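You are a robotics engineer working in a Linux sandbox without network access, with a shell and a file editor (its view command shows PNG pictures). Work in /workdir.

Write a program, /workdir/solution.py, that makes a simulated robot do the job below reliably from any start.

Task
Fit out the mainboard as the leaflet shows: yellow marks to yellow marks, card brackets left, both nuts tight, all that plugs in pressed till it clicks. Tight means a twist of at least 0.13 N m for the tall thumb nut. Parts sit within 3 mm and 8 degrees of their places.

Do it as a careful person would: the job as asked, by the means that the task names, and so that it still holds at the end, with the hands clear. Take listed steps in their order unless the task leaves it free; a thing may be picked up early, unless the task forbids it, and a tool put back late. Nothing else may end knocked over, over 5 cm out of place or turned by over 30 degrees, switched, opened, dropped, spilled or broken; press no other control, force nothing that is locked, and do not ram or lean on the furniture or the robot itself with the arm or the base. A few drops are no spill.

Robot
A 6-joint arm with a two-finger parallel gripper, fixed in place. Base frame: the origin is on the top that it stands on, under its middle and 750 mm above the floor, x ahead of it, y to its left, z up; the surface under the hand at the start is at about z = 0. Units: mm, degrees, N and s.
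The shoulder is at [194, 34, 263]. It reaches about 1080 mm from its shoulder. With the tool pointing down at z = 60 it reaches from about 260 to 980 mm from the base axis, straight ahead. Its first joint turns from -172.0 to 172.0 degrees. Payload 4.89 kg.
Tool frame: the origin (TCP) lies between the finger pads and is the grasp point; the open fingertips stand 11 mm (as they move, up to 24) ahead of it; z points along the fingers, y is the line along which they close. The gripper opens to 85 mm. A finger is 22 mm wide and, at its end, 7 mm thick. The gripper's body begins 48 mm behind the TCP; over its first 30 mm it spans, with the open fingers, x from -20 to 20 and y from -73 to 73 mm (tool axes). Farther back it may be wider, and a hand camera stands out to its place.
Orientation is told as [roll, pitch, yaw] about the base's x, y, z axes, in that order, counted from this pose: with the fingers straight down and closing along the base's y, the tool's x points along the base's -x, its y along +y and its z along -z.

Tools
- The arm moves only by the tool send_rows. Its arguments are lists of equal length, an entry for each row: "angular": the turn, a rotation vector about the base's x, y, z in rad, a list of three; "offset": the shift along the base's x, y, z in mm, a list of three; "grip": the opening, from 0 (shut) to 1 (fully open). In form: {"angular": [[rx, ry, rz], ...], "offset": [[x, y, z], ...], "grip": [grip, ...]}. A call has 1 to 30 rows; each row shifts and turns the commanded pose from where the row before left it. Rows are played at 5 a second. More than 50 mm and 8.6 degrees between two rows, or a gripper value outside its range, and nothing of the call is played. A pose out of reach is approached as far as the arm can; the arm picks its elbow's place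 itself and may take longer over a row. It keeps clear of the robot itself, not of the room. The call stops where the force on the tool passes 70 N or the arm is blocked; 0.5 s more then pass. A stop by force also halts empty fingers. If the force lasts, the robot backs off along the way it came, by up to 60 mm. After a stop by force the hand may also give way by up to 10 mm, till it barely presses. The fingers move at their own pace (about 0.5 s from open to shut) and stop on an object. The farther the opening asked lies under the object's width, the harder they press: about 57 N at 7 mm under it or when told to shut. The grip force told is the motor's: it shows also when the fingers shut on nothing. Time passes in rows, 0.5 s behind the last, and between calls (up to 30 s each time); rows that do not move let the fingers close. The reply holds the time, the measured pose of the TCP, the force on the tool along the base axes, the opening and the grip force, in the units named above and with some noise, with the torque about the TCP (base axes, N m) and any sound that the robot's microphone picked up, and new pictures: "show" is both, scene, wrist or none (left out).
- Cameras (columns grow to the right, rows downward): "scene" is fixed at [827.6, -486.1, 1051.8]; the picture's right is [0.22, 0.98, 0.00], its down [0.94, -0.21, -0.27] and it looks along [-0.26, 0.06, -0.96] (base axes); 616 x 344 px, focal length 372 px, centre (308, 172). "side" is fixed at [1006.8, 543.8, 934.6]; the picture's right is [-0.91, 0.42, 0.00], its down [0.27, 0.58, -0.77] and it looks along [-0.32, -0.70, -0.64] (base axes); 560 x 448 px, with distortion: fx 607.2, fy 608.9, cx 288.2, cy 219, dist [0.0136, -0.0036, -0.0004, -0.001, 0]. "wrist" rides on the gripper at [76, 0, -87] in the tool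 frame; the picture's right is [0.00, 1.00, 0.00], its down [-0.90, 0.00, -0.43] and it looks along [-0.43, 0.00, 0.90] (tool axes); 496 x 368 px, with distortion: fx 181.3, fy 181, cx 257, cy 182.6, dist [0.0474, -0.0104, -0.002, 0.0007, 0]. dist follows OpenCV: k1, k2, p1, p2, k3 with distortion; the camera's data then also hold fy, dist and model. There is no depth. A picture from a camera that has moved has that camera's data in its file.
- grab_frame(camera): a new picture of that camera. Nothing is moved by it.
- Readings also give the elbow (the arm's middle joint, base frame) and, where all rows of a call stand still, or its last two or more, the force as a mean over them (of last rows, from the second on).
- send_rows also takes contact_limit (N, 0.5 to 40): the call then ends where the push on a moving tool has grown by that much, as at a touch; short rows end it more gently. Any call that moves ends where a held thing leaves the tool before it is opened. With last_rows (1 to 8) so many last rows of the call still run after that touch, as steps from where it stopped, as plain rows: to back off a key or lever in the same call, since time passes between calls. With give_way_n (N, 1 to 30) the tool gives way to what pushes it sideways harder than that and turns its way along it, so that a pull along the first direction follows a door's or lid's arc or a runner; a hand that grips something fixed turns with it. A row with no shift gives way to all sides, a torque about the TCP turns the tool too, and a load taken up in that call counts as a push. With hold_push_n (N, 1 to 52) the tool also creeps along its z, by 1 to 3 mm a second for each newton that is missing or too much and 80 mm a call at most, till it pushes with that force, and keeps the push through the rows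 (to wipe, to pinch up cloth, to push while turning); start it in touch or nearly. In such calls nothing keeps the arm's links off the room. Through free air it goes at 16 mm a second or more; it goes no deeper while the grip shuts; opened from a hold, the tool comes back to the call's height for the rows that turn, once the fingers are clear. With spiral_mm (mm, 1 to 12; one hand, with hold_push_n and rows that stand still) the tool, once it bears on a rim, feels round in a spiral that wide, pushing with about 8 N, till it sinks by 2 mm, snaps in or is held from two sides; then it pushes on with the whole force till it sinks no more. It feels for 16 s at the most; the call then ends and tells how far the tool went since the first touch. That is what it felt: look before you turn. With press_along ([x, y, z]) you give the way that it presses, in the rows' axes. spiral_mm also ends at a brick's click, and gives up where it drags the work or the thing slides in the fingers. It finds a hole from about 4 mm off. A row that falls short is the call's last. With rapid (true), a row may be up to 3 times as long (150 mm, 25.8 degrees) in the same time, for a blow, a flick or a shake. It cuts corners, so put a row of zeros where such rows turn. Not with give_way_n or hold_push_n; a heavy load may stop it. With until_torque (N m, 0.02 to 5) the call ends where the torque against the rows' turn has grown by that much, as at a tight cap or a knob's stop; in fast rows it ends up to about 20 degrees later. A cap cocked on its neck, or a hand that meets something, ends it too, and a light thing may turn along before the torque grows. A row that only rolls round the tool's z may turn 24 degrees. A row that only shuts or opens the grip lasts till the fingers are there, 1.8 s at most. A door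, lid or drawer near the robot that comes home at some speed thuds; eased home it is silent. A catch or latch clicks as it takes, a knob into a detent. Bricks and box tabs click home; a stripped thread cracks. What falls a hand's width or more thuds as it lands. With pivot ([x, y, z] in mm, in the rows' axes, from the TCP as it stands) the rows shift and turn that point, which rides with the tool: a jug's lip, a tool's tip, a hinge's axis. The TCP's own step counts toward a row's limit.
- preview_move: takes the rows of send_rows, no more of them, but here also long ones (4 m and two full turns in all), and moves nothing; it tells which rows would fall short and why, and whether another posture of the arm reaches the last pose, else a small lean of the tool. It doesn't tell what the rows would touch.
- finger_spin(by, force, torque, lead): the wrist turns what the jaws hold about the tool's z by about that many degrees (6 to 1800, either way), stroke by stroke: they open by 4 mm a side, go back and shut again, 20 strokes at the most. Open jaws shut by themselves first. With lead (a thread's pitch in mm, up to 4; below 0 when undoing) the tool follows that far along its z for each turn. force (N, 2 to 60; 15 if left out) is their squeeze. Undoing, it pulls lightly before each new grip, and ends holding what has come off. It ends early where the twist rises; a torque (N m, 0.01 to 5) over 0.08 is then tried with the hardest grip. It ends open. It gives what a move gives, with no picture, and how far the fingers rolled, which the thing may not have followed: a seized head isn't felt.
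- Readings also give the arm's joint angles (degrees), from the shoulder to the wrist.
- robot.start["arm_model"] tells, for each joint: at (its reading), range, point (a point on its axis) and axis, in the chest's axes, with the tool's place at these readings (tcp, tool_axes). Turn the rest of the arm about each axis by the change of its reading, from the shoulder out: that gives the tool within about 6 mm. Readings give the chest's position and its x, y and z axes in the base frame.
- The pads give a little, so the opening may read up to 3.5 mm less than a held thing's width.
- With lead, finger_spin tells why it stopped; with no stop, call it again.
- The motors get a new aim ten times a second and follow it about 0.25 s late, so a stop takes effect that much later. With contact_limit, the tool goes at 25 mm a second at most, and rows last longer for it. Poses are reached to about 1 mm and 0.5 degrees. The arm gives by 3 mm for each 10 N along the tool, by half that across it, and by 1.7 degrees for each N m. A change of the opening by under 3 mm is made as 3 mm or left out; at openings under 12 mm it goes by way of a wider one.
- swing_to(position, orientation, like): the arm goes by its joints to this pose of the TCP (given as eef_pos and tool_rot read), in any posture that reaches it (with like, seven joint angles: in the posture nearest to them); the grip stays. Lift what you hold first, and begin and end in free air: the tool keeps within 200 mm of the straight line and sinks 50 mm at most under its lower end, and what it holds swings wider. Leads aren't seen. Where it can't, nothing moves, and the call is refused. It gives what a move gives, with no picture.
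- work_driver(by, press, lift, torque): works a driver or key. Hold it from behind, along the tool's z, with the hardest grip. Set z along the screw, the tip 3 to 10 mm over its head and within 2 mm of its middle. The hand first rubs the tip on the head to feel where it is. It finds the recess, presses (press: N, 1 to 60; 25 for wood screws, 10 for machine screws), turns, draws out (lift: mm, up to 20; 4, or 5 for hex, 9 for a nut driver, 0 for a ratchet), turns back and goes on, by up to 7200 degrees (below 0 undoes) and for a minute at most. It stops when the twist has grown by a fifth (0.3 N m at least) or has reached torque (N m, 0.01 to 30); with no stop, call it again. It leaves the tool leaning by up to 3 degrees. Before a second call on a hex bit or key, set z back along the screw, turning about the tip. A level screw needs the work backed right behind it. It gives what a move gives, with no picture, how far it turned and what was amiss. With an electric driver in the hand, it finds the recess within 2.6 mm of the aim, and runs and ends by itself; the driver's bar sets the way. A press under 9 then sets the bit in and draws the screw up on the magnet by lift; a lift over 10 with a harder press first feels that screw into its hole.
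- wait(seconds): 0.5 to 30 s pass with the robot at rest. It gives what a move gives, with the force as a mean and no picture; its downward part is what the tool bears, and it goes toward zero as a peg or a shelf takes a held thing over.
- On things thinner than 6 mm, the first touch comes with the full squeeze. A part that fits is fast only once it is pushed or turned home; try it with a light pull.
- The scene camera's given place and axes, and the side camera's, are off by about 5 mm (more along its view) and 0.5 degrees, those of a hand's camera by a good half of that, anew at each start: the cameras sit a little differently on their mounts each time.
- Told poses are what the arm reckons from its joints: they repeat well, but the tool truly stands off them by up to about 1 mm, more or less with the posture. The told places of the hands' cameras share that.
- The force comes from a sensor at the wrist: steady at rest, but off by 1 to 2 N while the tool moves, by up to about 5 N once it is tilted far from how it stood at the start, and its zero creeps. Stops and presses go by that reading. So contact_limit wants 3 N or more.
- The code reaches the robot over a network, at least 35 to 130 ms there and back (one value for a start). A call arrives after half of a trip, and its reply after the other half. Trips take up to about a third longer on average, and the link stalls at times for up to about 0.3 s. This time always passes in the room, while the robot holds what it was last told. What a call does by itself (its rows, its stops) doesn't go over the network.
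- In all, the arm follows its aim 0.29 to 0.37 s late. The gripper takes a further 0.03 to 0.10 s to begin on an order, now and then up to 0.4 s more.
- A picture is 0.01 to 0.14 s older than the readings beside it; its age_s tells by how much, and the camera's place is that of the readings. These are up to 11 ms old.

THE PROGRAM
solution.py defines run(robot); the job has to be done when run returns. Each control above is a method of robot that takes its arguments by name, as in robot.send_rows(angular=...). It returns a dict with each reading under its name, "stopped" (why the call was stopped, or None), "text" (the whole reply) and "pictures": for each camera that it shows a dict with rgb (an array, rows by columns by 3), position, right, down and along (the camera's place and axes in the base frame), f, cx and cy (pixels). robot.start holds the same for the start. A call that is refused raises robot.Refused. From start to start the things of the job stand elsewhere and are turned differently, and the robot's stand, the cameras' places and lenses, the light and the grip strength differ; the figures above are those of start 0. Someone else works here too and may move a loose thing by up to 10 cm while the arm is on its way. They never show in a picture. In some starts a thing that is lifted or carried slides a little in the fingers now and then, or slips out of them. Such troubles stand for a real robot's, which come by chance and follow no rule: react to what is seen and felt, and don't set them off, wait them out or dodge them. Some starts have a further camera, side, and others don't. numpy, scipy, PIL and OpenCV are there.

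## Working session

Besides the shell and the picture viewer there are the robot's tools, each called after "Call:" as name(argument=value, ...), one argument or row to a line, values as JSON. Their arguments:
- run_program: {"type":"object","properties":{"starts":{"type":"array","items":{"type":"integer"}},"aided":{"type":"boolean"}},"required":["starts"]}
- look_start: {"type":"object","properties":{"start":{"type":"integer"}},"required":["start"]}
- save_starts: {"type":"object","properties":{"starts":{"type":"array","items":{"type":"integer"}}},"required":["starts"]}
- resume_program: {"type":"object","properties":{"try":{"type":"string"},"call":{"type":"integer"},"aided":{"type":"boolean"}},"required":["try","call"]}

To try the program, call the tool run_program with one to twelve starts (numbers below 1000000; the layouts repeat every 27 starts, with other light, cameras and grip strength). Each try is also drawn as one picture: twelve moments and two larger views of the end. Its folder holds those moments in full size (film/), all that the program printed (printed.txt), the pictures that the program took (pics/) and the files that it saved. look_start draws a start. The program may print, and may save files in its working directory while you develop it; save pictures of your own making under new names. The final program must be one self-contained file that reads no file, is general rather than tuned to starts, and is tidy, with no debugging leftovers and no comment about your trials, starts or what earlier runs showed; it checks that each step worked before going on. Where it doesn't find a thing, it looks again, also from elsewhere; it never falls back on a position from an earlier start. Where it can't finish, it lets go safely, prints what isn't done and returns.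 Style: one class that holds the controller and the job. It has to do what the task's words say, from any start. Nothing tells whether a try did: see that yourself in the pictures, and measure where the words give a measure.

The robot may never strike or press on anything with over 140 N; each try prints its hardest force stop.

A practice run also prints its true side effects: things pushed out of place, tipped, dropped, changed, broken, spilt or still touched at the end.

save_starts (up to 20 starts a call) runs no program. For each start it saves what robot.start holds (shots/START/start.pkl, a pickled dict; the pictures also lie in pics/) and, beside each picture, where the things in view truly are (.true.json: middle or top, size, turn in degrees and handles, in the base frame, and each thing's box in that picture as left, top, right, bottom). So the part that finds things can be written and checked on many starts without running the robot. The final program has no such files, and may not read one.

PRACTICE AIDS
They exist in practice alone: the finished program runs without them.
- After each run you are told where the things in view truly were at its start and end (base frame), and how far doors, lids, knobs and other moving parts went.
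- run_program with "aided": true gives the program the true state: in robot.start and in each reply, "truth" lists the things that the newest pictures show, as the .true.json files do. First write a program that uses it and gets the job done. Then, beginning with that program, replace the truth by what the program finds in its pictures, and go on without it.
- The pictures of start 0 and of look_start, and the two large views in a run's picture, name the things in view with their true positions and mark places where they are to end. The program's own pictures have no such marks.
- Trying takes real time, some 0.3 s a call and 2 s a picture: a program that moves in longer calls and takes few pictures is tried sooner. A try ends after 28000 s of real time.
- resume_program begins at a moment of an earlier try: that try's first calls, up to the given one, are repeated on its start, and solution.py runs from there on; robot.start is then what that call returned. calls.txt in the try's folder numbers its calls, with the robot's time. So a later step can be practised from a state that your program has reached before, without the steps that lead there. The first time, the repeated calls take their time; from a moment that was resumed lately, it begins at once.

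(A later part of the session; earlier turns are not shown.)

```bash
cd /workdir; cat src/c_finding.py src/d_grips.py
```

```text
# ---------------------------------------------------------------- finding things

# Each tint's hue and how far it may stray (degrees), and its ranges of saturation and brightness.
TINTS = {
    "mat": (203, 14, (0.15, 0.48), (0.33, 2)),
    "wood": (34, 10, (0.20, 0.56), (0.40, 2)),
    "pink": (352, 24, (0.08, 0.42), (0.36, 2)),
    "blue": (220, 16, (0.42, 2), (0.20, 2)),
    "yellow": (50, 13, (0.20, 2), (0.50, 2)),
    "green": (138, 30, (0.16, 2), (0.15, 2)),
    "red": (3, 12, (0.42, 2), (0.25, 2)),
    "orange": (26, 14, (0.44, 2), (0.35, 2)),
    "copper": (36, 24, (0.15, 2), (0.08, 2)),
    "teal": (178, 16, (0.22, 2), (0.15, 2)),
    "white": (0, 360, (-1, 0.14), (0.52, 2)),
    "dark": (0, 360, (-1, 0.45), (-1, 0.46)),
}
COLOURS = {"mat": (143, 183, 205), "pink": (243, 206, 210), "green": (125, 175, 145),
           "wood": (207, 172, 120), "white": (225, 225, 220), "yellow": (240, 215, 120), None: (140, 142, 142)}
DIRECTIONS = 8
MAP_PITCH = 2.5
TALL = 24.0
SURE = 0.45
LOOSE = [2, 2, 2, 12, 12, 12]


def within(values, low, high, softness):
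    return np.clip(np.minimum(values - low, high - values) / softness + 0.5, 0, 1)


def tint_map(view, tint):
    """How well each pixel has a tint. What is none of the backgrounds counts as metal."""
    if tint not in view.cache:
        if tint == "metal":
            found = 1 - np.max([tint_map(view, name) for name in ("mat", "wood", "pink", "green")], 0)
        else:
            smooth = cv2.GaussianBlur(view.image, (0, 0), 0.6) / 255
            hue, saturation, brightness = cv2.split(cv2.cvtColor(smooth, cv2.COLOR_RGB2HSV))
            middle, stray, saturations, brightnesses = TINTS[tint]
            found = (within(wrap(hue - middle), -stray, stray, 8)
                     * within(saturation, *saturations, 0.07)
                     * within(brightness, *brightnesses, 0.14))
        view.cache[tint] = found.astype(np.float32)
    return view.cache[tint]


def edge_maps(view):
    """For each direction, how much more than is usual nearby an edge faces that way at a pixel."""
    if "edges" not in view.cache:
        smooth = cv2.GaussianBlur(view.image, (0, 0), 0.7)
        dx, dy = (cv2.Sobel(smooth, cv2.CV_32F, k, 1 - k) / 8 for k in (1, 0))
        xx, xy, yy = (dx * dx).sum(-1), (dx * dy).sum(-1), (dy * dy).sum(-1)
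        power = xx + yy + 1e-6
        crest = power / (power + 30) * power / ndimage.maximum_filter(power, 3)
        maps = []
        for angle in np.arange(DIRECTIONS) * np.pi / DIRECTIONS:
            cos, sin = float(np.cos(angle)), float(np.sin(angle))
            facing = crest * ((xx * cos * cos + 2 * xy * cos * sin + yy * sin * sin) / power) ** 3
            maps.append(cv2.GaussianBlur(facing, (0, 0), 0.6) - 0.6 * cv2.blur(facing, (13, 13)))
        view.cache["edges"] = np.vstack(maps)
    return view.cache["edges"]


def match(view, model, middle, reach, pitch):
    """The likeliest flat pose of a large model within reach of a point, by its colours alone."""
    def chroma(image):
        return np.float32(image / (image.sum(-1, keepdims=True) + 30))

    def square(half):
        steps = np.arange(-int(half / pitch), int(half / pitch) + 1) * pitch
        return np.stack(np.meshgrid(steps, steps, [0.0]), -1)[:, :, 0]

    grid = square(model.radius) + model.middle
    drawing, covered = np.zeros(grid.shape), np.zeros(grid.shape[:2], bool)
    for solid in sorted(model.solids, key=lambda solid: solid.middle[2] + solid.half[2]):
        grid[..., 2] = solid.middle[2]
        inside = distance([solid], grid) < 0
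        drawing[inside], covered[inside] = COLOURS[solid.tint], True
    drawing = (chroma(drawing) - chroma(drawing)[covered].mean(0)) * covered[..., None]
    pixels = project(view, ground := square(reach + model.radius) + middle)
    picture = chroma(sample(cv2.GaussianBlur(view.image, (0, 0), 1), pixels))
    picture[~framed(view, pixels)] = np.median(chroma(view.image), (0, 1))
    best, half = Record(score=-1.0), len(grid) // 2
    for yaw in np.arange(0, 360, 3.0):
        spin = cv2.getRotationMatrix2D((half, half), -yaw, 1)
        turned, mask = (cv2.warpAffine(np.float32(layer), spin, grid.shape[:2])
                        for layer in (drawing, covered))
        scores = cv2.matchTemplate(picture - picture.mean((0, 1)), turned, cv2.TM_CCOEFF_NORMED,
                                   mask=np.uint8(mask > 0.5))
        scores[~(np.abs(scores) < 1)] = 0
        row, column = np.unravel_index(scores.argmax(), scores.shape)
        if scores[row, column] > best.score:
            pose = place(*ground[row + half, column + half], yaw) @ shift(*-model.middle[:2])
            best = Record(pose=pose, score=float(scores[row, column]))
    return best


def calibrate(views, board):
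    """The board's pose and the hand camera's offset from its told place, from views all round.

    The board is taken to lie level, at the height given.
    """
    def moved(values):
        return nudged(board, np.r_[values[:2], 0, 0, 0, values[2]]), nudged(np.eye(4), values[3:])

    def misses(values):
        pose, mount = moved(values)
        return np.concatenate(
            [np.linalg.solve(fit.spread, difference(
                fit.pose @ centring, view.pose @ inverse(view.told @ mount) @ pose @ centring))
             for view, fit in zip(views, fits)] + [values[3:] / (4, 4, 4, 0.3, 0.3, 0.3)])

    centring, values = shift(*BOARD.middle), np.zeros(9)
    for reach in ((10, 7, 5, 3), (5, 3), (3, 2), (1.5,)):
        pose, mount = moved(values)
        for view in views:
            view.pose = view.told @ mount
        fits = [fit_edges([view], BOARD, pose, [5, 5, 3, 1, 1, 2], reach) for view in views]
        values = optimize.least_squares(misses, values).x
    pose, mount = moved(values)
    for view in views:
        view.pose = view.told @ mount
    return Record(pose=pose, mount=mount, score=min(fit.score for fit in fits))


def paint(view, model, pose, others=()):
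    """Points spread over the model as it shows, each one's solid, and -1 for those just around."""
    corners = project(view, carry(pose, model.corners))
    size = view.image.shape[1::-1]
    low, high = np.clip(corners.min(0), 0, size), np.clip(corners.max(0), 0, size)
    if corners.min() < -5000:
        low, high = np.zeros(2), np.array(size)
    pitch = max(np.sqrt(np.prod(high - low + 2) / (8 * model.radius + 60)), 1.0)
    margin = 3 * pitch
    grid = np.stack(np.meshgrid(*(np.arange(a - margin, b + margin, pitch)
                                  for a, b in zip(low, high))), -1)
    back = inverse(pose)
    eye, rays = carry(back, view.pose[:3, 3]), sight(view, grid) @ pose[:3, :3]
    depth, owner = np.full(len(rays), np.inf), np.full(len(rays), -2)
    for number, solid in enumerate(model.solids):
        starts = np.broadcast_to(eye - solid.middle, rays.shape)
        enter, leave = crossing(solid.round, solid.half, starts, rays)
        if solid.bore is not None:
            free_from, free_to = crossing(solid.round, np.r_[solid.bore, 1e4], starts, rays)
            enter = np.where((free_from < enter) & (enter < free_to), free_to, enter)
        hit = (enter < leave) & (enter < depth)
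        depth[hit], owner[hit] = enter[hit], number
    inside = (owner >= 0).reshape(grid.shape[:2])
    gap = ndimage.distance_transform_edt(~inside).ravel()
    around = (gap * pitch > 1.2) & (gap < 2.9)
    depth[around], owner[around] = length(eye - model.middle), -1
    points = carry(pose, eye + rays[owner > -2] * depth[owner > -2, None])
    seen = in_sight(view, points, others)
    return points[seen], owner[owner > -2][seen]


def lattice(across, step, heights=(0,)):
    """Level shifts of up to a distance, at some heights."""
    steps = np.arange(-int(across / step), int(across / step) + 1) * step
    grid = np.stack(np.meshgrid(steps, steps, heights), -1).reshape(-1, 3)
    return grid[length(grid[:, :2]) <= across + 1e-6]


def likeness(views, model, pose, shifts=np.zeros((1, 3)), others=()):
    """How well the pictures' edges and their colours bear out the model, for each shift of it."""
    def shifted(view, points):
        moves = pixel_rates(view, points).reshape(-1, 3) @ shifts.T
        pixels = project(view, points)[:, None] + moves.reshape(-1, 2, len(shifts)).swapaxes(1, 2)
        return np.clip(pixels, 0, np.subtract(view.image.shape[1::-1], 1))

    edge_sum, edge_share = np.zeros(len(shifts)), 10.0
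    tints = {solid.tint for solid in model.solids} - {None}
    inside, around = {tint: [] for tint in tints}, {tint: [] for tint in tints}
    for view in views:
        edges = visible_edges(view, model, pose, others)
        if len(edges) < 4:
            continue
        points, _, normals, shares = drawn(view, edges[::len(edges) // 400 + 1], pose)
        layers = np.round(np.arctan2(normals[:, 1], normals[:, 0]) / np.pi * DIRECTIONS) % DIRECTIONS
        pixels = shifted(view, points)
        pixels[..., 1] += layers[:, None] * len(view.image)
        edge_sum += shares @ sample(edge_maps(view), pixels)
        edge_share += shares.sum()
        points, owners = paint(view, model, pose, others)
        pixels = shifted(view, points)
        for tint in tints:
            numbers = [n for n, solid in enumerate(model.solids) if solid.tint == tint]
            inside[tint].append(sample(tint_map(view, tint), pixels[np.isin(owners, numbers)]))
            around[tint].append(sample(tint_map(view, tint), pixels[owners == -1]))
    colour_sum, colour_share = np.zeros(len(shifts)), 2.0
    for tint in tints:
        if inside[tint]:
            on, off = np.vstack(inside[tint]), np.vstack(around[tint])
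            share = np.sqrt(len(on))
            colour_sum += share * (on.sum(0) / max(len(on), 1) - 0.7 * off.sum(0) / max(len(off), 1))
            colour_share += share
    return edge_sum / edge_share, colour_sum / colour_share


def search(views, model, poses, shifts, doubt, others=(), keep=4):
    """The best fit among the poses, each tried with all the shifts and the best few refined."""
    others = in_the_way(views, others, carry(poses[0], model.middle), model.radius)
    found = []
    for pose in poses:
        edges, colours = likeness(views, model, pose, shifts, others)
        scores = edges + colours / 2
        found.append((scores.max(), shift(*shifts[scores.argmax()]) @ pose))
    fits = []
    for _, pose in sorted(found, key=lambda entry: -entry[0])[:keep]:
        fit = fit_edges(views, model, pose, doubt, (3, 2, 1.5), others)
        fit.edges, fit.colours = np.ravel(likeness(views, model, fit.pose, others=others))
        fit.merit = min((fit.score + fit.edges + fit.colours / 2) / 2, 0.15 + 1.2 * fit.colours)
        fit.rank = fit.merit + 0.08 * np.log(fit.seen + 1)
        fits.append(fit)
    return max(fits, key=lambda fit: fit.rank)


def resting_poses(kind, spot):
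    """Turns in which a part may have come to rest, each with its lowest point level with a spot."""
    model = kind.model
    period = 360 / kind.ways if kind.ways else 1
    step = np.clip(320 / model.radius, 5, 22.5)
    turns = [turn("z", yaw) @ turn("y", pitch) for pitch in (0, 180)[:2 - kind.flips]
             for yaw in np.arange(0, period, step)]
    if model.half[2] > 0.6 * model.half[:2].min():
        rolls = [roll for roll in np.arange(0, period, 90)
                 if model.half[int(roll % 180 / 90)] < 2 * model.half[:2].min()]
        turns += [turn("z", yaw) @ turn("y", pitch) @ turn("z", roll)
                  for yaw in np.arange(0, 180 if kind.flips else 360, step)
                  for pitch in (90, 68, 112) for roll in rolls]
    turns = [rotation @ shift(*-model.middle) for rotation in turns]
    return [shift(*spot - UP * carry(pose, model.corners)[:, 2].min()) @ pose for pose in turns]


def upright(kind, pose):
    """Of the poses that look alike for a part that has no right way up, the one with z upward."""
    if kind.flips and pose[2, 2] < 0:
        return pose @ shift(z=2 * kind.model.middle[2]) @ turn("x", 180)
    return pose


def keep_roll(part, pose, always=False):
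    """A new pose for a round part, without the turn about its own axis that a fit may add."""
    if part.kind.ways and not always:
        return pose
    return pose @ turn("z", -heading((inverse(part.pose) @ pose)[:3, 0]))


def is_at(kind, pose, goal, way, angle):
    """Whether a part is within a distance and an angle of a pose, or of one that looks alike."""
    miss = inverse(goal) @ upright(kind, pose)
    twist = wrap(heading(miss[:3, 0]), 360 / kind.ways) if kind.ways and not kind.play else 0
    return (length(carry(miss, kind.model.middle) - kind.model.middle) < way
            and max(lean(miss), abs(twist)) < angle)


def nearest(views, point, count):
    """Those of the views that show a point best."""
    showing = [view for view in views if in_sight(view, point[None])[0]]
    ranked = sorted(showing, key=lambda view: length(view.pose[:3, 3] - point))
    return [view for view in ranked[:count] if unit(view.pose[:3, 3] - point)[2] > 0.6]


def oddness(colours, surface):
    """How little each colour looks like those on a surface near it, shadows allowed for."""
    total = colours.sum(-1, keepdims=True) + 30
    looks = np.float32(np.concatenate([colours / total / 0.035, np.log(total) / 0.6], -1))
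    usual = overall = np.median(looks[surface], 0)
    for _ in range(2):
        plain = np.float32(surface & (length(looks - usual) < 1.2))
        usual = ((cv2.GaussianBlur(looks * plain[..., None], (0, 0), 8) + 0.02 * overall)
                 / (cv2.GaussianBlur(plain, (0, 0), 8)[..., None] + 0.02))
    return np.clip(2 * length(looks - usual) - 1, 0, 1)


def odd_map(views, mat, board, others):
    """A grid over table, mat, holders and board, and how far the views show unknown things there.

    The views are laid over each other at two heights: for flat things and for tall ones.
    """
    steps = np.arange(-560, 560, MAP_PITCH), np.arange(-252, 180, MAP_PITCH)
    grid = np.stack(np.meshgrid(*steps, [HOLDER_LEVEL + 0.1]), -1)[:, :, 0]
    on_holder = distance(SLABS.solids, grid) < 0.5
    on_board = np.abs(carry(inverse(board) @ mat, grid)[..., :2]).max(-1) < BOARD.solids[1].half[0]
    grid[on_board, 2] = CARD_LEVEL + 3
    points = carry(mat, grid)
    tallies = np.zeros((2, *on_board.shape, 2), np.float32)
    for view in views:
        eye = carry(inverse(mat), view.pose[:3, 3])
        rays = unit(grid - eye)
        ground = grid - rays * grid[..., 2:] / rays[..., 2:]
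        beyond = (np.abs(ground - MAT.middle) - MAT.half)[..., :2]
        seen = (rays[..., 2] < -0.76) & ((beyond[..., 1] < -1) | (ground[..., 1] > 0))
        seen[seen] = in_sight(view, points[seen], others)
        if not seen.any():
            continue
        window = ndimage.find_objects(seen.astype(int))[0]
        seen, off_mat = seen[window], beyond[window].max(-1) > 0
        colours, odd = sample(view.image, project(view, points[window])), np.ones(seen.shape)
        bare = ~on_holder[window] & ~on_board[window]
        for surface in (on_holder[window], on_board[window], bare & off_mat, bare & ~off_mat):
            if (surface & seen).sum() > 60:
                near = ndimage.binary_dilation(surface, iterations=2)
                odd[near] = np.minimum(odd, oddness(colours, surface & seen))[near]
            else:
                seen &= ~surface
        weight = ndimage.binary_erosion(seen) * rays[window][..., 2] ** 8
        tally = np.zeros_like(tallies[0])
        tally[window] = np.stack([weight * ndimage.grey_opening(odd * seen, 3), weight], -1)
        under = tuple((eye - grid[0, 0])[:2] / MAP_PITCH)
        raising = cv2.getRotationMatrix2D(under, 0, 1 - TALL / (eye[2] - HOLDER_LEVEL))
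        tallies += tally, cv2.warpAffine(tally, raising, on_board.shape[::-1])
    points[..., 2] = np.where(on_board, board[2, 3], mat[2, 3])
    odd = (tallies[..., 0] / (tallies[..., 1] + 0.03)).max(0)
    return Record(points=points, odd=odd * np.where(on_holder, 0.7, 1), on_board=odd * on_board)


def odd_spots(found, bare_board, size):
    """The places on such a map that may hold a thing of a size, the likeliest first."""
    odd = np.maximum(found.odd - 1.3 * ndimage.maximum_filter(bare_board, 3), 0)
    strength = ndimage.gaussian_filter(odd, max(0.3 * size, 3.5) / MAP_PITCH)
    peaks = (strength == ndimage.maximum_filter(strength, 7)) & (strength > 0.12)
    return found.points[peaks][np.argsort(-strength[peaks])]


# ---------------------------------------------------------------- grips

FINGER_GAP = 4.0
HOVER = 35.0
STEEPEST = 56.0
TOPPLE = 15.0


def finger_corners(width):
    return np.array([(11 * side, 0, fingertip(width)) for side in PAIR])


def pad_area(model, grip, width):
    """How much of the less covered pad lies on the part, with the tool at a pose in its axes."""
    x, z = np.meshgrid(np.arange(-10.75, 11, 0.5), fingertip(width) - np.arange(0.25, 24, 0.5))
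    pads = [np.stack([x, np.full(x.shape, side * (width / 2 - 0.6)), z], -1) for side in PAIR]
    return min((distance(model.solids, carry(grip, pad)) < 0).sum() for pad in pads) / 4


def spins(kind):
    """The turns about its own axis in which a part fits."""
    return [turn("z", yaw) for yaw in np.arange(0, 360, 360 / (kind.ways or 12))]


def pinch_frames(kind, up):
    """Frames on a part whose y axis the fingers may close along, each with the width there."""
    for axis, width, *middle in kind.pinches:
        base = {"x": turn("z", 90), "y": np.eye(4), "z": turn("x", 90), None: turn("z", heading(up))}
        for yaw in range(0, 360, 180 if axis else 15):
            frame = shift(*middle) @ base[axis] @ turn("z", yaw)
            if abs(frame[:3, 1] @ up) < (0.75 if axis else 0.3):
                yield frame, width


def sides_to_lay(kind, frame, up):
    """The part's axes that may point up once it has been turned over about a closing line.

    A thin part can't stand on its edge: it is left leaning, to fall the right way up.
    """
    sides = [side * frame[:3, axis] for side in PAIR for axis in (0, 2)]
    sides = [side for side in sides if abs(side[2]) < 0.5 and side @ up < 0.8]
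    if kind.model.half[2] < 2.5:
        return [unit(side + np.tan(np.radians(TOPPLE)) * UP) for side in sides]
    return sides


def pinches(part, purpose):
    """Tool poses, in a part's axes, that suit both how it lies and how it is to be put down.

    Each comes with the part's axis that will then point up. The fingers lean about their closing
    line, and their corners keep off the ground at both ends of the move.
    """
    kind, corners, up = part.kind, part.model.corners, part.pose[2, :3]
    most = STEEPEST if purpose != "mount" else 1 if kind is NUT else 28
    for frame, width in pinch_frames(kind, up):
        aside = length((frame[:3, 3] - kind.model.middle)[:2]) if kind.bladed else 0
        for top in sides_to_lay(kind, frame, up) if purpose == "lay" else [UP]:
            floor = (corners @ top).min() + (-3 if purpose == "lay" or kind.flips else 1)
            if purpose == "mount" or (purpose == "stand" and kind.bladed):
                floor = kind.reach
            for tilt in range(-180, 180, 5 if purpose == "mount" else 3):
                pose = frame @ aimed(0, tilt) @ shift(z=12 - fingertip(width))
                first, last = np.degrees(np.arccos(np.clip(-pose[:3, 2] @ np.c_[up, top], -1, 1)))
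                if first > STEEPEST or last > most:
                    continue
                for axis, level in ((top, floor), (up, (corners @ up).min() + min(1, kind.reach))):
                    low = (carry(pose, finger_corners(width)) @ axis).min()
                    pose = backed_off(pose, axis, max(level - low, 0))
                cost = (first / 40) ** 2 + (last / 40) ** 2 + last / 6 * (purpose == "mount")
                yield Record(pose=pose, width=width, top=top, merit=-cost - aside / 20)


def backed_off(tool, axis, height):
    """A tool pose raised along an axis, with no shift along its closing line."""
    way = unit(axis - (axis @ tool[:3, 1]) * tool[:3, 1])
    return shift(*way * height / (way @ axis)) @ tool
```

```bash
cd /workdir; cat src/e_motion.py src/f_seeing.py
```

```text
# ---------------------------------------------------------------- the controller and the job

COMPLIANCE = 0.3
THREAD_PITCH = 0.8
NUT_TORQUE = 0.2
ATTEMPTS = 10


class Setback(Exception):
    """A step did not go as planned."""


class MainboardJob:
    """Drives the arm, keeps track of what lies where, and works through the leaflet."""

    def __init__(self, robot):
        self.robot = robot
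        self.base = np.add(robot.start["chest position"], robot.start["arm_model"]["point"][0])
        self.opening = FULL_OPENING
        self.mount = np.eye(4)
        self.gain = np.ones(3)
        self.mat = shift(z=MAT_THICKNESS)
        self.board = Record(model=BOARD, pose=None)
        self.bare_board = None
        self.fixtures = []
        self.parts = []
        self.held = None
        self.clicked = False
        self.note(robot.start)
        self.aim, self.tare = self.tool, self.force

    # ------------------------------------------------------------ moving

    def note(self, reading):
        self.tool = shift(*reading["eef_pos"]) @ turn("xyz", reading["tool_rot"]) @ aimed(0)
        self.width = reading["grip_width"]
        self.force = np.array(reading["wrist_force"])
        self.clicked |= any(sound in str(reading.get("heard")) for sound in ("snap", "click"))
        return reading

    def follow(self, poses, rest=0, show="none", **options):
        """Sends the tool through the poses, a row for each, and ends at the first stop.

        The arm misses each aim by a little. Its aim is reckoned from the rows sent and drawn only
        slowly toward the readings, so that one miss is not added to the next.
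        """
        poses = [self.aim] + list(poses)
        steps = [difference(a, b) for a, b in zip(poses, poses[1:])] + [np.zeros(6)] * rest
        for first in range(0, len(steps), 30):
            rows = np.array(steps[first:first + 30])
            reading = self.note(self.robot.send_rows(
                angular=np.radians(rows[:, 3:]).tolist(), offset=rows[:, :3].tolist(),
                grip=[self.opening / FULL_OPENING] * len(rows),
                show=show if first + 30 >= len(steps) else "none", **options))
            if reading["stopped"]:
                break
        miss = difference(poses[-1], self.tool)
        astray = reading["stopped"] or length(miss[:3]) > 1.3 or length(miss[3:]) > 1
        self.aim = self.tool if astray else nudged(poses[-1], 0.3 * miss)
        return reading

    def line(self, start, end, pace=45.0, behind=0.0):
        """Poses on the way from start to end, turning the way round that the last joint allows.

        What goes in a straight line is the point that far behind the TCP.
        """
        first, last = posture(self.base, start), posture(self.base, end)
        spin = np.r_[np.zeros(5), (last.swing - last.roll) - (first.swing - first.roll)]
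        start, end = start @ shift(z=-behind), end @ shift(z=-behind)
        rest = difference(start, nudged(end, -spin))
        for count in counting(int(max(length(rest[:3]) / pace, abs(spin[5]) / 8.2)) + 1):
            poses = [nudged(nudged(start, rest * k / count), spin * k / count) @ shift(z=behind)
                     for k in range(count + 1)]
            rows = np.array([difference(a, b) for a, b in zip(poses, poses[1:])])
            if length(rows[:, :3]).max() <= pace and length(rows[:, 3:]).max() <= 8.2:
                return poses[1:]

    def glide(self, goal, pace=45.0, **options):
        return self.follow(self.line(self.aim, goal, pace), **options)

    def move(self, poses, **options):
        """Follows poses on which nothing should stop the arm."""
        reading = self.follow(poses, **options)
        if reading["stopped"]:
            raise Setback(reading["stopped"])
        return reading

    def set_opening(self, opening):
        self.opening = float(np.clip(opening, 0, FULL_OPENING))
        self.follow([], rest=2)

    def lower(self, way, force):
        """Goes straight down by feel, and tells whether something was met on the way."""
        return bool(self.glide(shift(z=-way) @ self.aim, 2.0, contact_limit=force)["stopped"])

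    def push(self, force, rows=5, **options):
        """Presses straight down with a force, and then eases off."""
        self.follow([], rest=rows, hold_push_n=float(np.clip(force + self.tare[2], 1, 52)),
                    press_along=[0, 0, -1], **options)
        if (load := self.force[2] - self.tare[2]) > 3:
            self.aim = shift(z=-COMPLIANCE * load) @ self.tool
            self.glide(self.tool)

    def gaps(self, points, skip=None, reach=30.0):
        """The distance from each point to the table or to the nearest thing on it."""
        least = points[:, 2] - (self.mat[2, 3] - MAT_THICKNESS)
        for thing in self.fixtures + self.parts:
            if thing is not skip and thing is not self.held and thing.pose is not None:
                local = carry(inverse(thing.pose), points)
                model = thing.model
                near = (np.abs(local - model.middle) < model.half + reach).all(1)
                if near.any():
                    least[near] = np.minimum(least[near], distance(model.solids, local[near]))
        return least

    def room_for(self, tool, opening, skip=None, spare=13, reach=18.0):
        """The clearance of hand and arm with the tool at a pose, if the arm can get there."""
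        arm = posture(self.base, tool)
        if arm.spare < spare:
            return -np.inf
        return min(self.gaps(carry(tool, hand(round(opening)).skin), skip, reach).min(),
                   self.gaps(arm.spine, reach=50 + reach).min() - 50)

    def is_open(self, path):
        """Whether the hand, with what it holds, passes along the poses well clear of everything."""
        for tool in path:
            if self.room_for(tool, self.opening, spare=4) < 12:
                return False
            if self.held:
                load = carry(tool @ self.held.in_hand, self.held.model.skin)
                if self.gaps(load, reach=13).min() < 12:
                    return False
        return True

    def travel(self, goal, show="none"):
        """Goes up, over and down to a pose in free air, no higher than it has to."""
        start, pace = self.aim, 30 if self.held else 45
        if self.is_open(self.line(start, goal, 15, HAND_LENGTH)):
            return self.move(self.line(start, goal, pace, HAND_LENGTH), rest=1, show=show)
        for height in max(start[2, 3], goal[2, 3]) + np.r_[0, 15, 30, 50, 80, 120, 170, 230, 300]:
            first, last = self.lifted(start, height), self.lifted(goal, height)
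            if self.is_open([first] + self.line(first, last, 15, HAND_LENGTH)):
                return self.move(self.line(start, first, pace) + [first]
                                 + self.line(first, last, pace, HAND_LENGTH) + [last]
                                 + self.line(last, goal, pace), rest=1, show=show)
        raise Setback("no free way there")

    def lifted(self, tool, height):
        """The pose raised to a height, and drawn in as far as the arm needs for that."""
        raised = shift(z=height - tool[2, 3]) @ tool
        inward = unit((self.base - tool[:3, 3]) * (1, 1, 0))
        for way in range(0, 200, 10):
            if posture(self.base, shift(*inward * way) @ raised).spare > 8:
                return shift(*inward * way) @ raised
        return raised

    def way_out(self, tool, opening):
        """Where the open fingers go to get clear from a pose: upward, or else back along the tool."""
        ways = [[backed_off(tool, axis, way) for way in np.linspace(HOVER / 4, HOVER, 4)]
                for axis in (UP, -tool[:3, 2])]
        rooms = [min(self.room_for(pose, opening, spare=4) for pose in way) for way in ways]
        return ways[int(rooms[0] < min(rooms[1], 2.5))][-1]

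    # ------------------------------------------------------------ looking

    def look_from(self, tool):
        """A picture from the hand camera, with the tool at rest at a pose."""
        view = make_view(self.travel(tool, show="wrist")["pictures"]["wrist"], self.gain)
        view.told, view.tool = view.pose, self.tool
        view.pose = view.told @ self.mount
        view.blockers = [Record(model=hand(round(self.width)), pose=self.tool)]
        return view

    def look_at(self, point, height, slant=0.0, yaw=None, sideways=0.0):
        """Looks at a point from a height above it, slanting that far off the vertical."""
        yaw = heading(-self.tool[:3, 0]) if yaw is None else yaw
        choices = [(abs(swing) / 60 + abs(tilt) / 10 + rise / 25, swing, tilt, rise)
                   for swing in range(-180, 180, 30) for tilt in (0, 12, -12, 24, -24, 36)
                   for rise in (0, 25, 50, 100)]
        for _, swing, tilt, rise in sorted(choices):
            tool = aimed(yaw + swing, tilt)
            aside = np.tan(np.radians(np.clip(slant, tilt - 8, tilt + 34)))
            eye = point + (height + rise) * carry(turn("z", yaw + swing), (-aside, sideways, 1))
            tool[:3, 3] = eye - carry(tool, CAMERA_SPOT)
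            if self.room_for(tool, self.opening) > 14:
                return self.look_from(tool)
        raise Setback("no place to look from")

    def others(self, part=None):
        """Everything but the part that may stand in the way of a look."""
        return [thing for thing in self.fixtures + self.parts
                if thing is not part and thing.pose is not None and thing.model is not LEAFLET_SPACE]

    def furnish(self, mat):
        self.mat = mat
        self.fixtures = ([Record(model=LEAFLET_SPACE, pose=mat @ LEAFLET_FOOT), self.board]
                         + [Record(model=model, pose=mat) for model in [MAT] + HOLDERS])

    def find_mat(self):
        """Finds the mat roughly with the fixed camera, or else by looking all round."""
        self.glide(self.lifted(self.tool, 380))
        view = make_view(self.robot.start["pictures"]["scene"])
        for bearing in (0, -45, 45, 90, None):
            found = match(view, BENCH, UP * MAT_THICKNESS, 950, 12)
            if found.score > 0.55:
                return self.furnish(found.pose)
            if bearing is not None:
                view = self.look_from(turn("z", bearing) @ shift(560, 0, 480) @ aimed(180, -25))
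        raise Setback("the mat was not found")

    def find_board(self):
        """Finds the holders and the board from high up, and takes the mat's blue as a colour gauge."""
        for x, y in ((0, -40), (150, -120), (-150, 0)):
            view = self.look_at(carry(self.mat, (x, y, 0)), 450, 10, heading(-self.mat[:3, 1]))
            gain = COLOURS["mat"] / np.median(sample(view.image, project(view, carry(
                self.mat, [(x, y, 0) for x in (-430, -180, 180, 420) for y in range(-200, 140, 20)]))), 0)
            self.gain, view.image = self.gain * gain, np.float32(view.image * gain)
            turns = [turn("z", yaw) for yaw in (0, -1.5, 1.5)]
            doubt = [4, 4, 0.01, 0.01, 0.01, 1]
            slabs = search([view], SLABS, [self.mat @ t for t in turns], lattice(40, 3), doubt)
            rough = match(view, BOARD, carry(slabs.pose, UP * CARD_LEVEL), 160, 4).pose
            turns += [turn("z", yaw) @ t for yaw in (90, 180, 270) for t in turns]
            board = search([view], BOARD, [rough @ t for t in turns], lattice(14, 2), doubt)
            if min(slabs.merit, board.merit) > 0.3:
                self.board.pose = board.pose
                return self.furnish(slabs.pose)
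        raise Setback("the board was not found")

    def feel_level(self):
        """Touches a bare spot of the board to learn how high everything lies."""
        spot = carry(self.board.pose, (0, -80, fingertip(0)))
        self.opening = 0.0
        self.travel(shift(*spot + 14 * UP) @ aimed(heading(-self.tool[:3, 0])))
        if not self.lower(22, 4):
            raise Setback("the board was not felt")
        error = shift(z=self.tool[2, 3] - spot[2])
        self.glide(shift(z=40) @ self.aim)
        self.board.pose = error @ self.board.pose
        self.furnish(error @ self.mat)

    def survey(self):
        """Pictures of the whole mat, from a height that clears all that may be on it."""
        self.opening = FULL_OPENING
        return [self.look_at(carry(self.mat, (x, y, 0)), 250, 0, heading(-self.mat[:3, 1]))
                for number, x in enumerate((470, 290, 110, -120, -330))
                for y in (125, -65, -255)[::1 if number % 2 else -1]]

    def get_bearings(self):
        self.find_mat()
        self.find_board()
        self.feel_level()
        self.opening = FULL_OPENING
        middle = self.board.pose[:3, 3]
        around = [self.look_at(middle, 165, 12, heading(self.mat[:3, 0]) - yaw)
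                  for yaw in (0, 90, 180, 270)]
        views = self.survey()
        found = calibrate(around + nearest(views, middle, 4), self.board.pose)
        if found.score < 0.4:
            raise Setback("the hand camera could not be calibrated")
        self.mount, self.board.pose = found.mount, found.pose
        for view in around + views:
            view.pose = view.told @ self.mount
        self.furnish(fit_edges(views, SLABS, self.mat, [4, 4, 0.01, 0.01, 0.01, 1], (5, 3, 2)).pose)
        self.bare_board = odd_map(views, self.mat, self.board.pose, self.others()).on_board
        self.parts = [Record(kind=kind, model=kind.model, pose=self.mat @ home if kind.homes else None,
                             seat=None, last_seen=None, retreats=0)
                      for kind in LEAFLET_ORDER for home in kind.homes or kind.seats]
        self.take_stock(views)

    def take_stock(self, views):
        """Checks that the loose parts lie where expected, and looks for those that don't."""
        loose = [part for part in self.parts if part.seat is None]
        for part in loose:
            if part.pose is not None and (near := nearest(views, centre(part), 3)):
                fit = search(near, part.model, [part.pose], lattice(6, 1.5), [2, 2, 1, 2, 2, 3],
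                             self.others(part))
                part.pose = keep_roll(part, fit.pose) if fit.merit > SURE else None
        for kind in sorted(LEAFLET_ORDER, key=lambda kind: -kind.model.radius):
            if lost := [part for part in loose if part.kind is kind and part.pose is None]:
                self.look_for(lost, views)

    def find_again(self, part):
        """Looks for a part that has gone astray: around where it was last seen, and then all over."""
        self.opening = FULL_OPENING
        if (spot := part.last_seen) is not None:
            part.last_seen, ground = None, spot * (1, 1, 0) + UP * self.mat[2, 3]
            views = [self.look_at(ground, 215, slant, sideways=sideways)
                     for slant, sideways in ((-8, 0.3), (22, 0.3), (22, -0.3), (-8, -0.3))]
            self.look_for([part], views)
        if part.pose is None:
            self.take_stock(self.survey())
        if part.pose is None:
            raise Setback("it was not found")

    def look_for(self, lost, views):
        """Searches the views for parts of one kind, wherever they show something unknown."""
        kind, others = lost[0].kind, self.others()
        reach = min(4 + 0.4 * kind.model.radius, 24)
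        odd = odd_map(views, self.mat, self.board.pose, others)
        fits = []
        for spot in odd_spots(odd, self.bare_board, kind.model.radius)[:14]:
            near = nearest(views, spot, 3)
            if near and sum(fit.merit > SURE + 0.1 for fit in fits) < len(lost):
                shifts = lattice(reach, 2, self.levels(spot, reach + kind.model.radius / 2))
                fit = search(near, kind.model, resting_poses(kind, spot), shifts, LOOSE, others, 6)
                if fit.merit > SURE - 0.1 and self.rests(kind, fit.pose):
                    fits.append(fit)
        for fit in sorted(fits, key=lambda fit: -fit.merit)[:len(lost) + 3]:
            if lost and self.rests(kind, fit.pose) and self.inspect(lost[-1], fit.pose):
                lost.pop()

    def levels(self, spot, reach):
        """The heights over a spot at which there is something for a part to lie on."""
        heights = np.arange(-8, 80, 1.0)
        columns = spot + lattice(reach, reach / 8)[:, None] + heights[:, None] * UP
        solid = self.gaps(columns.reshape(-1, 3), reach=1).reshape(-1, len(heights)) < 0.5
        tops = np.where(solid, heights, heights[0]).max(1)
        found = []
        while len(tops) and len(found) < 4:
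            values, counts = np.unique(tops, return_counts=True)
            found.append(values[counts.argmax()])
            tops = tops[np.abs(tops - found[-1]) > 3.5]
        return found

    def rests(self, kind, pose, skip=None):
        """Whether a part would neither hover nor stick in anything."""
        places = [self.board.pose @ seat for seat in kind.seats] + [self.mat @ h for h in kind.homes]
        if any(self.overlaps(kind.model, pose, part) for part in self.parts if part is not skip):
            return False
        if lean(pose) < 12 and any(length(pose[:2, 3] - spot[:2, 3]) < 4 for spot in places):
            return True
        points = carry(pose, kind.model.skin)
        return self.gaps(points + 3.5 * UP, skip).min() > -1.8 and self.gaps(points, skip).min() < 3.5

    def overlaps(self, model, pose, part):
        return (part.pose is not None and part is not self.held
                and length(centre(part) - carry(pose, model.middle)) < model.radius + part.model.radius
                and parting(model, part.model, inverse(pose) @ part.pose) < -3.6)

    def inspect(self, part, pose, known=False):
        """Looks closely at where a part seems to lie, and tells whether it does.

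        known: it was put there, so that its turn about its own axis is no question.
        """
        part.pose, kind, model = pose, part.kind, part.model
        middle = centre(part)
        self.opening = FULL_OPENING
        views = [self.look_at(middle, 135 + model.radius / 2, slant, sideways=sideways)
                 for slant, sideways in ((0, 0.45), (28, 0), (0, -0.45))]
        others = self.others(part)
        rolls = np.arange(0, 360 / max(kind.ways, 1), 15 if kind.play else 90)
        poses = [pose @ turn("z", roll) for roll in (rolls if kind.ways and not known else [0])]
        fit = search(views, model, poses, lattice(4, 1, (-2, 0, 2)), LOOSE, others, len(poses))
        if known and kind.play:
            fit.pose = keep_roll(part, fit.pose, True)
        if fit.merit < SURE + 0.1 or not known and lean(fit.pose) > 135:
            foot = middle * (1, 1, 0) + UP * carry(pose, model.corners)[:, 2].min()
            afresh = search(views, model, resting_poses(kind, foot),
                            lattice(10, 1.5, (-3, 0, 3)), LOOSE, others, 6)
            fit = max(fit, afresh, key=lambda fit: fit.rank - 0.03 * (fit is afresh))
        found = fit.merit > SURE and self.rests(kind, fit.pose, part)
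        part.pose, part.last_seen = upright(kind, fit.pose) if found else None, middle
        return found

    def board_in(self, view):
        """Where the board lies as one picture shows it, which cancels that picture's own error."""
        parts = [part for part in self.parts if part.pose is not None]
        fit = fit_edges([view], BOARD, self.board.pose, [1.5, 1.5, 0.3, 0.1, 0.1, 0.4], (4, 2, 1.5), parts)
        if fit.score < 0.4:
            raise Setback("the board is not where it was")
        return fit.pose

    def look_in_hand(self, tool):
        """Measures, from a pose, how the held part sits in the fingers, and returns the view."""
        part, view = self.held, self.look_from(tool)
        axes, others = self.tool[:3, :3], self.others(part)
        pose, spread = self.tool @ part.in_hand, np.kron(np.eye(2), axes)
        fit = search([view], part.model, [pose], lattice(0, 1), spread * [0.5, 0.25, 0.3, 0.3, 1, 0.5],
                     others)
        swung = [nudged(pose, np.r_[0, 0, 0, angle * axes[:, 1]], carry(self.tool, 12 * UP))
                 for angle in range(-15, 16, 5)]
        slid = search([view], part.model, swung, lattice(8, 0.8)[:, [0, 2, 1]] @ axes.T,
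                      spread * [1, 0.25, 1, 0.3, 3, 0.5], others)
        if slid.merit > fit.merit + 0.06:
            fit = slid
        part.pose = pose
        part.pose = keep_roll(part, fit.pose)
        part.in_hand = inverse(self.tool) @ part.pose
        return view

    def sits(self, part):
        """Looks whether a part is in the seat that it was put in."""
        self.opening = FULL_OPENING
        view = self.look_at(centre(part), 130 + part.model.radius / 2, 15)
        seat = self.board_in(view) @ part.seat
        fit = search([view], part.model, [seat], lattice(3, 0.75), [1.5, 1.5, 0.5, 2, 2, 3],
                     self.others(part))
        if fit.score > 0.45 and is_at(part.kind, fit.pose, seat, 1.2, 3):
            return True
        return self.inspect(part, seat, known=True) and is_at(part.kind, part.pose, seat, 2, 5)
```

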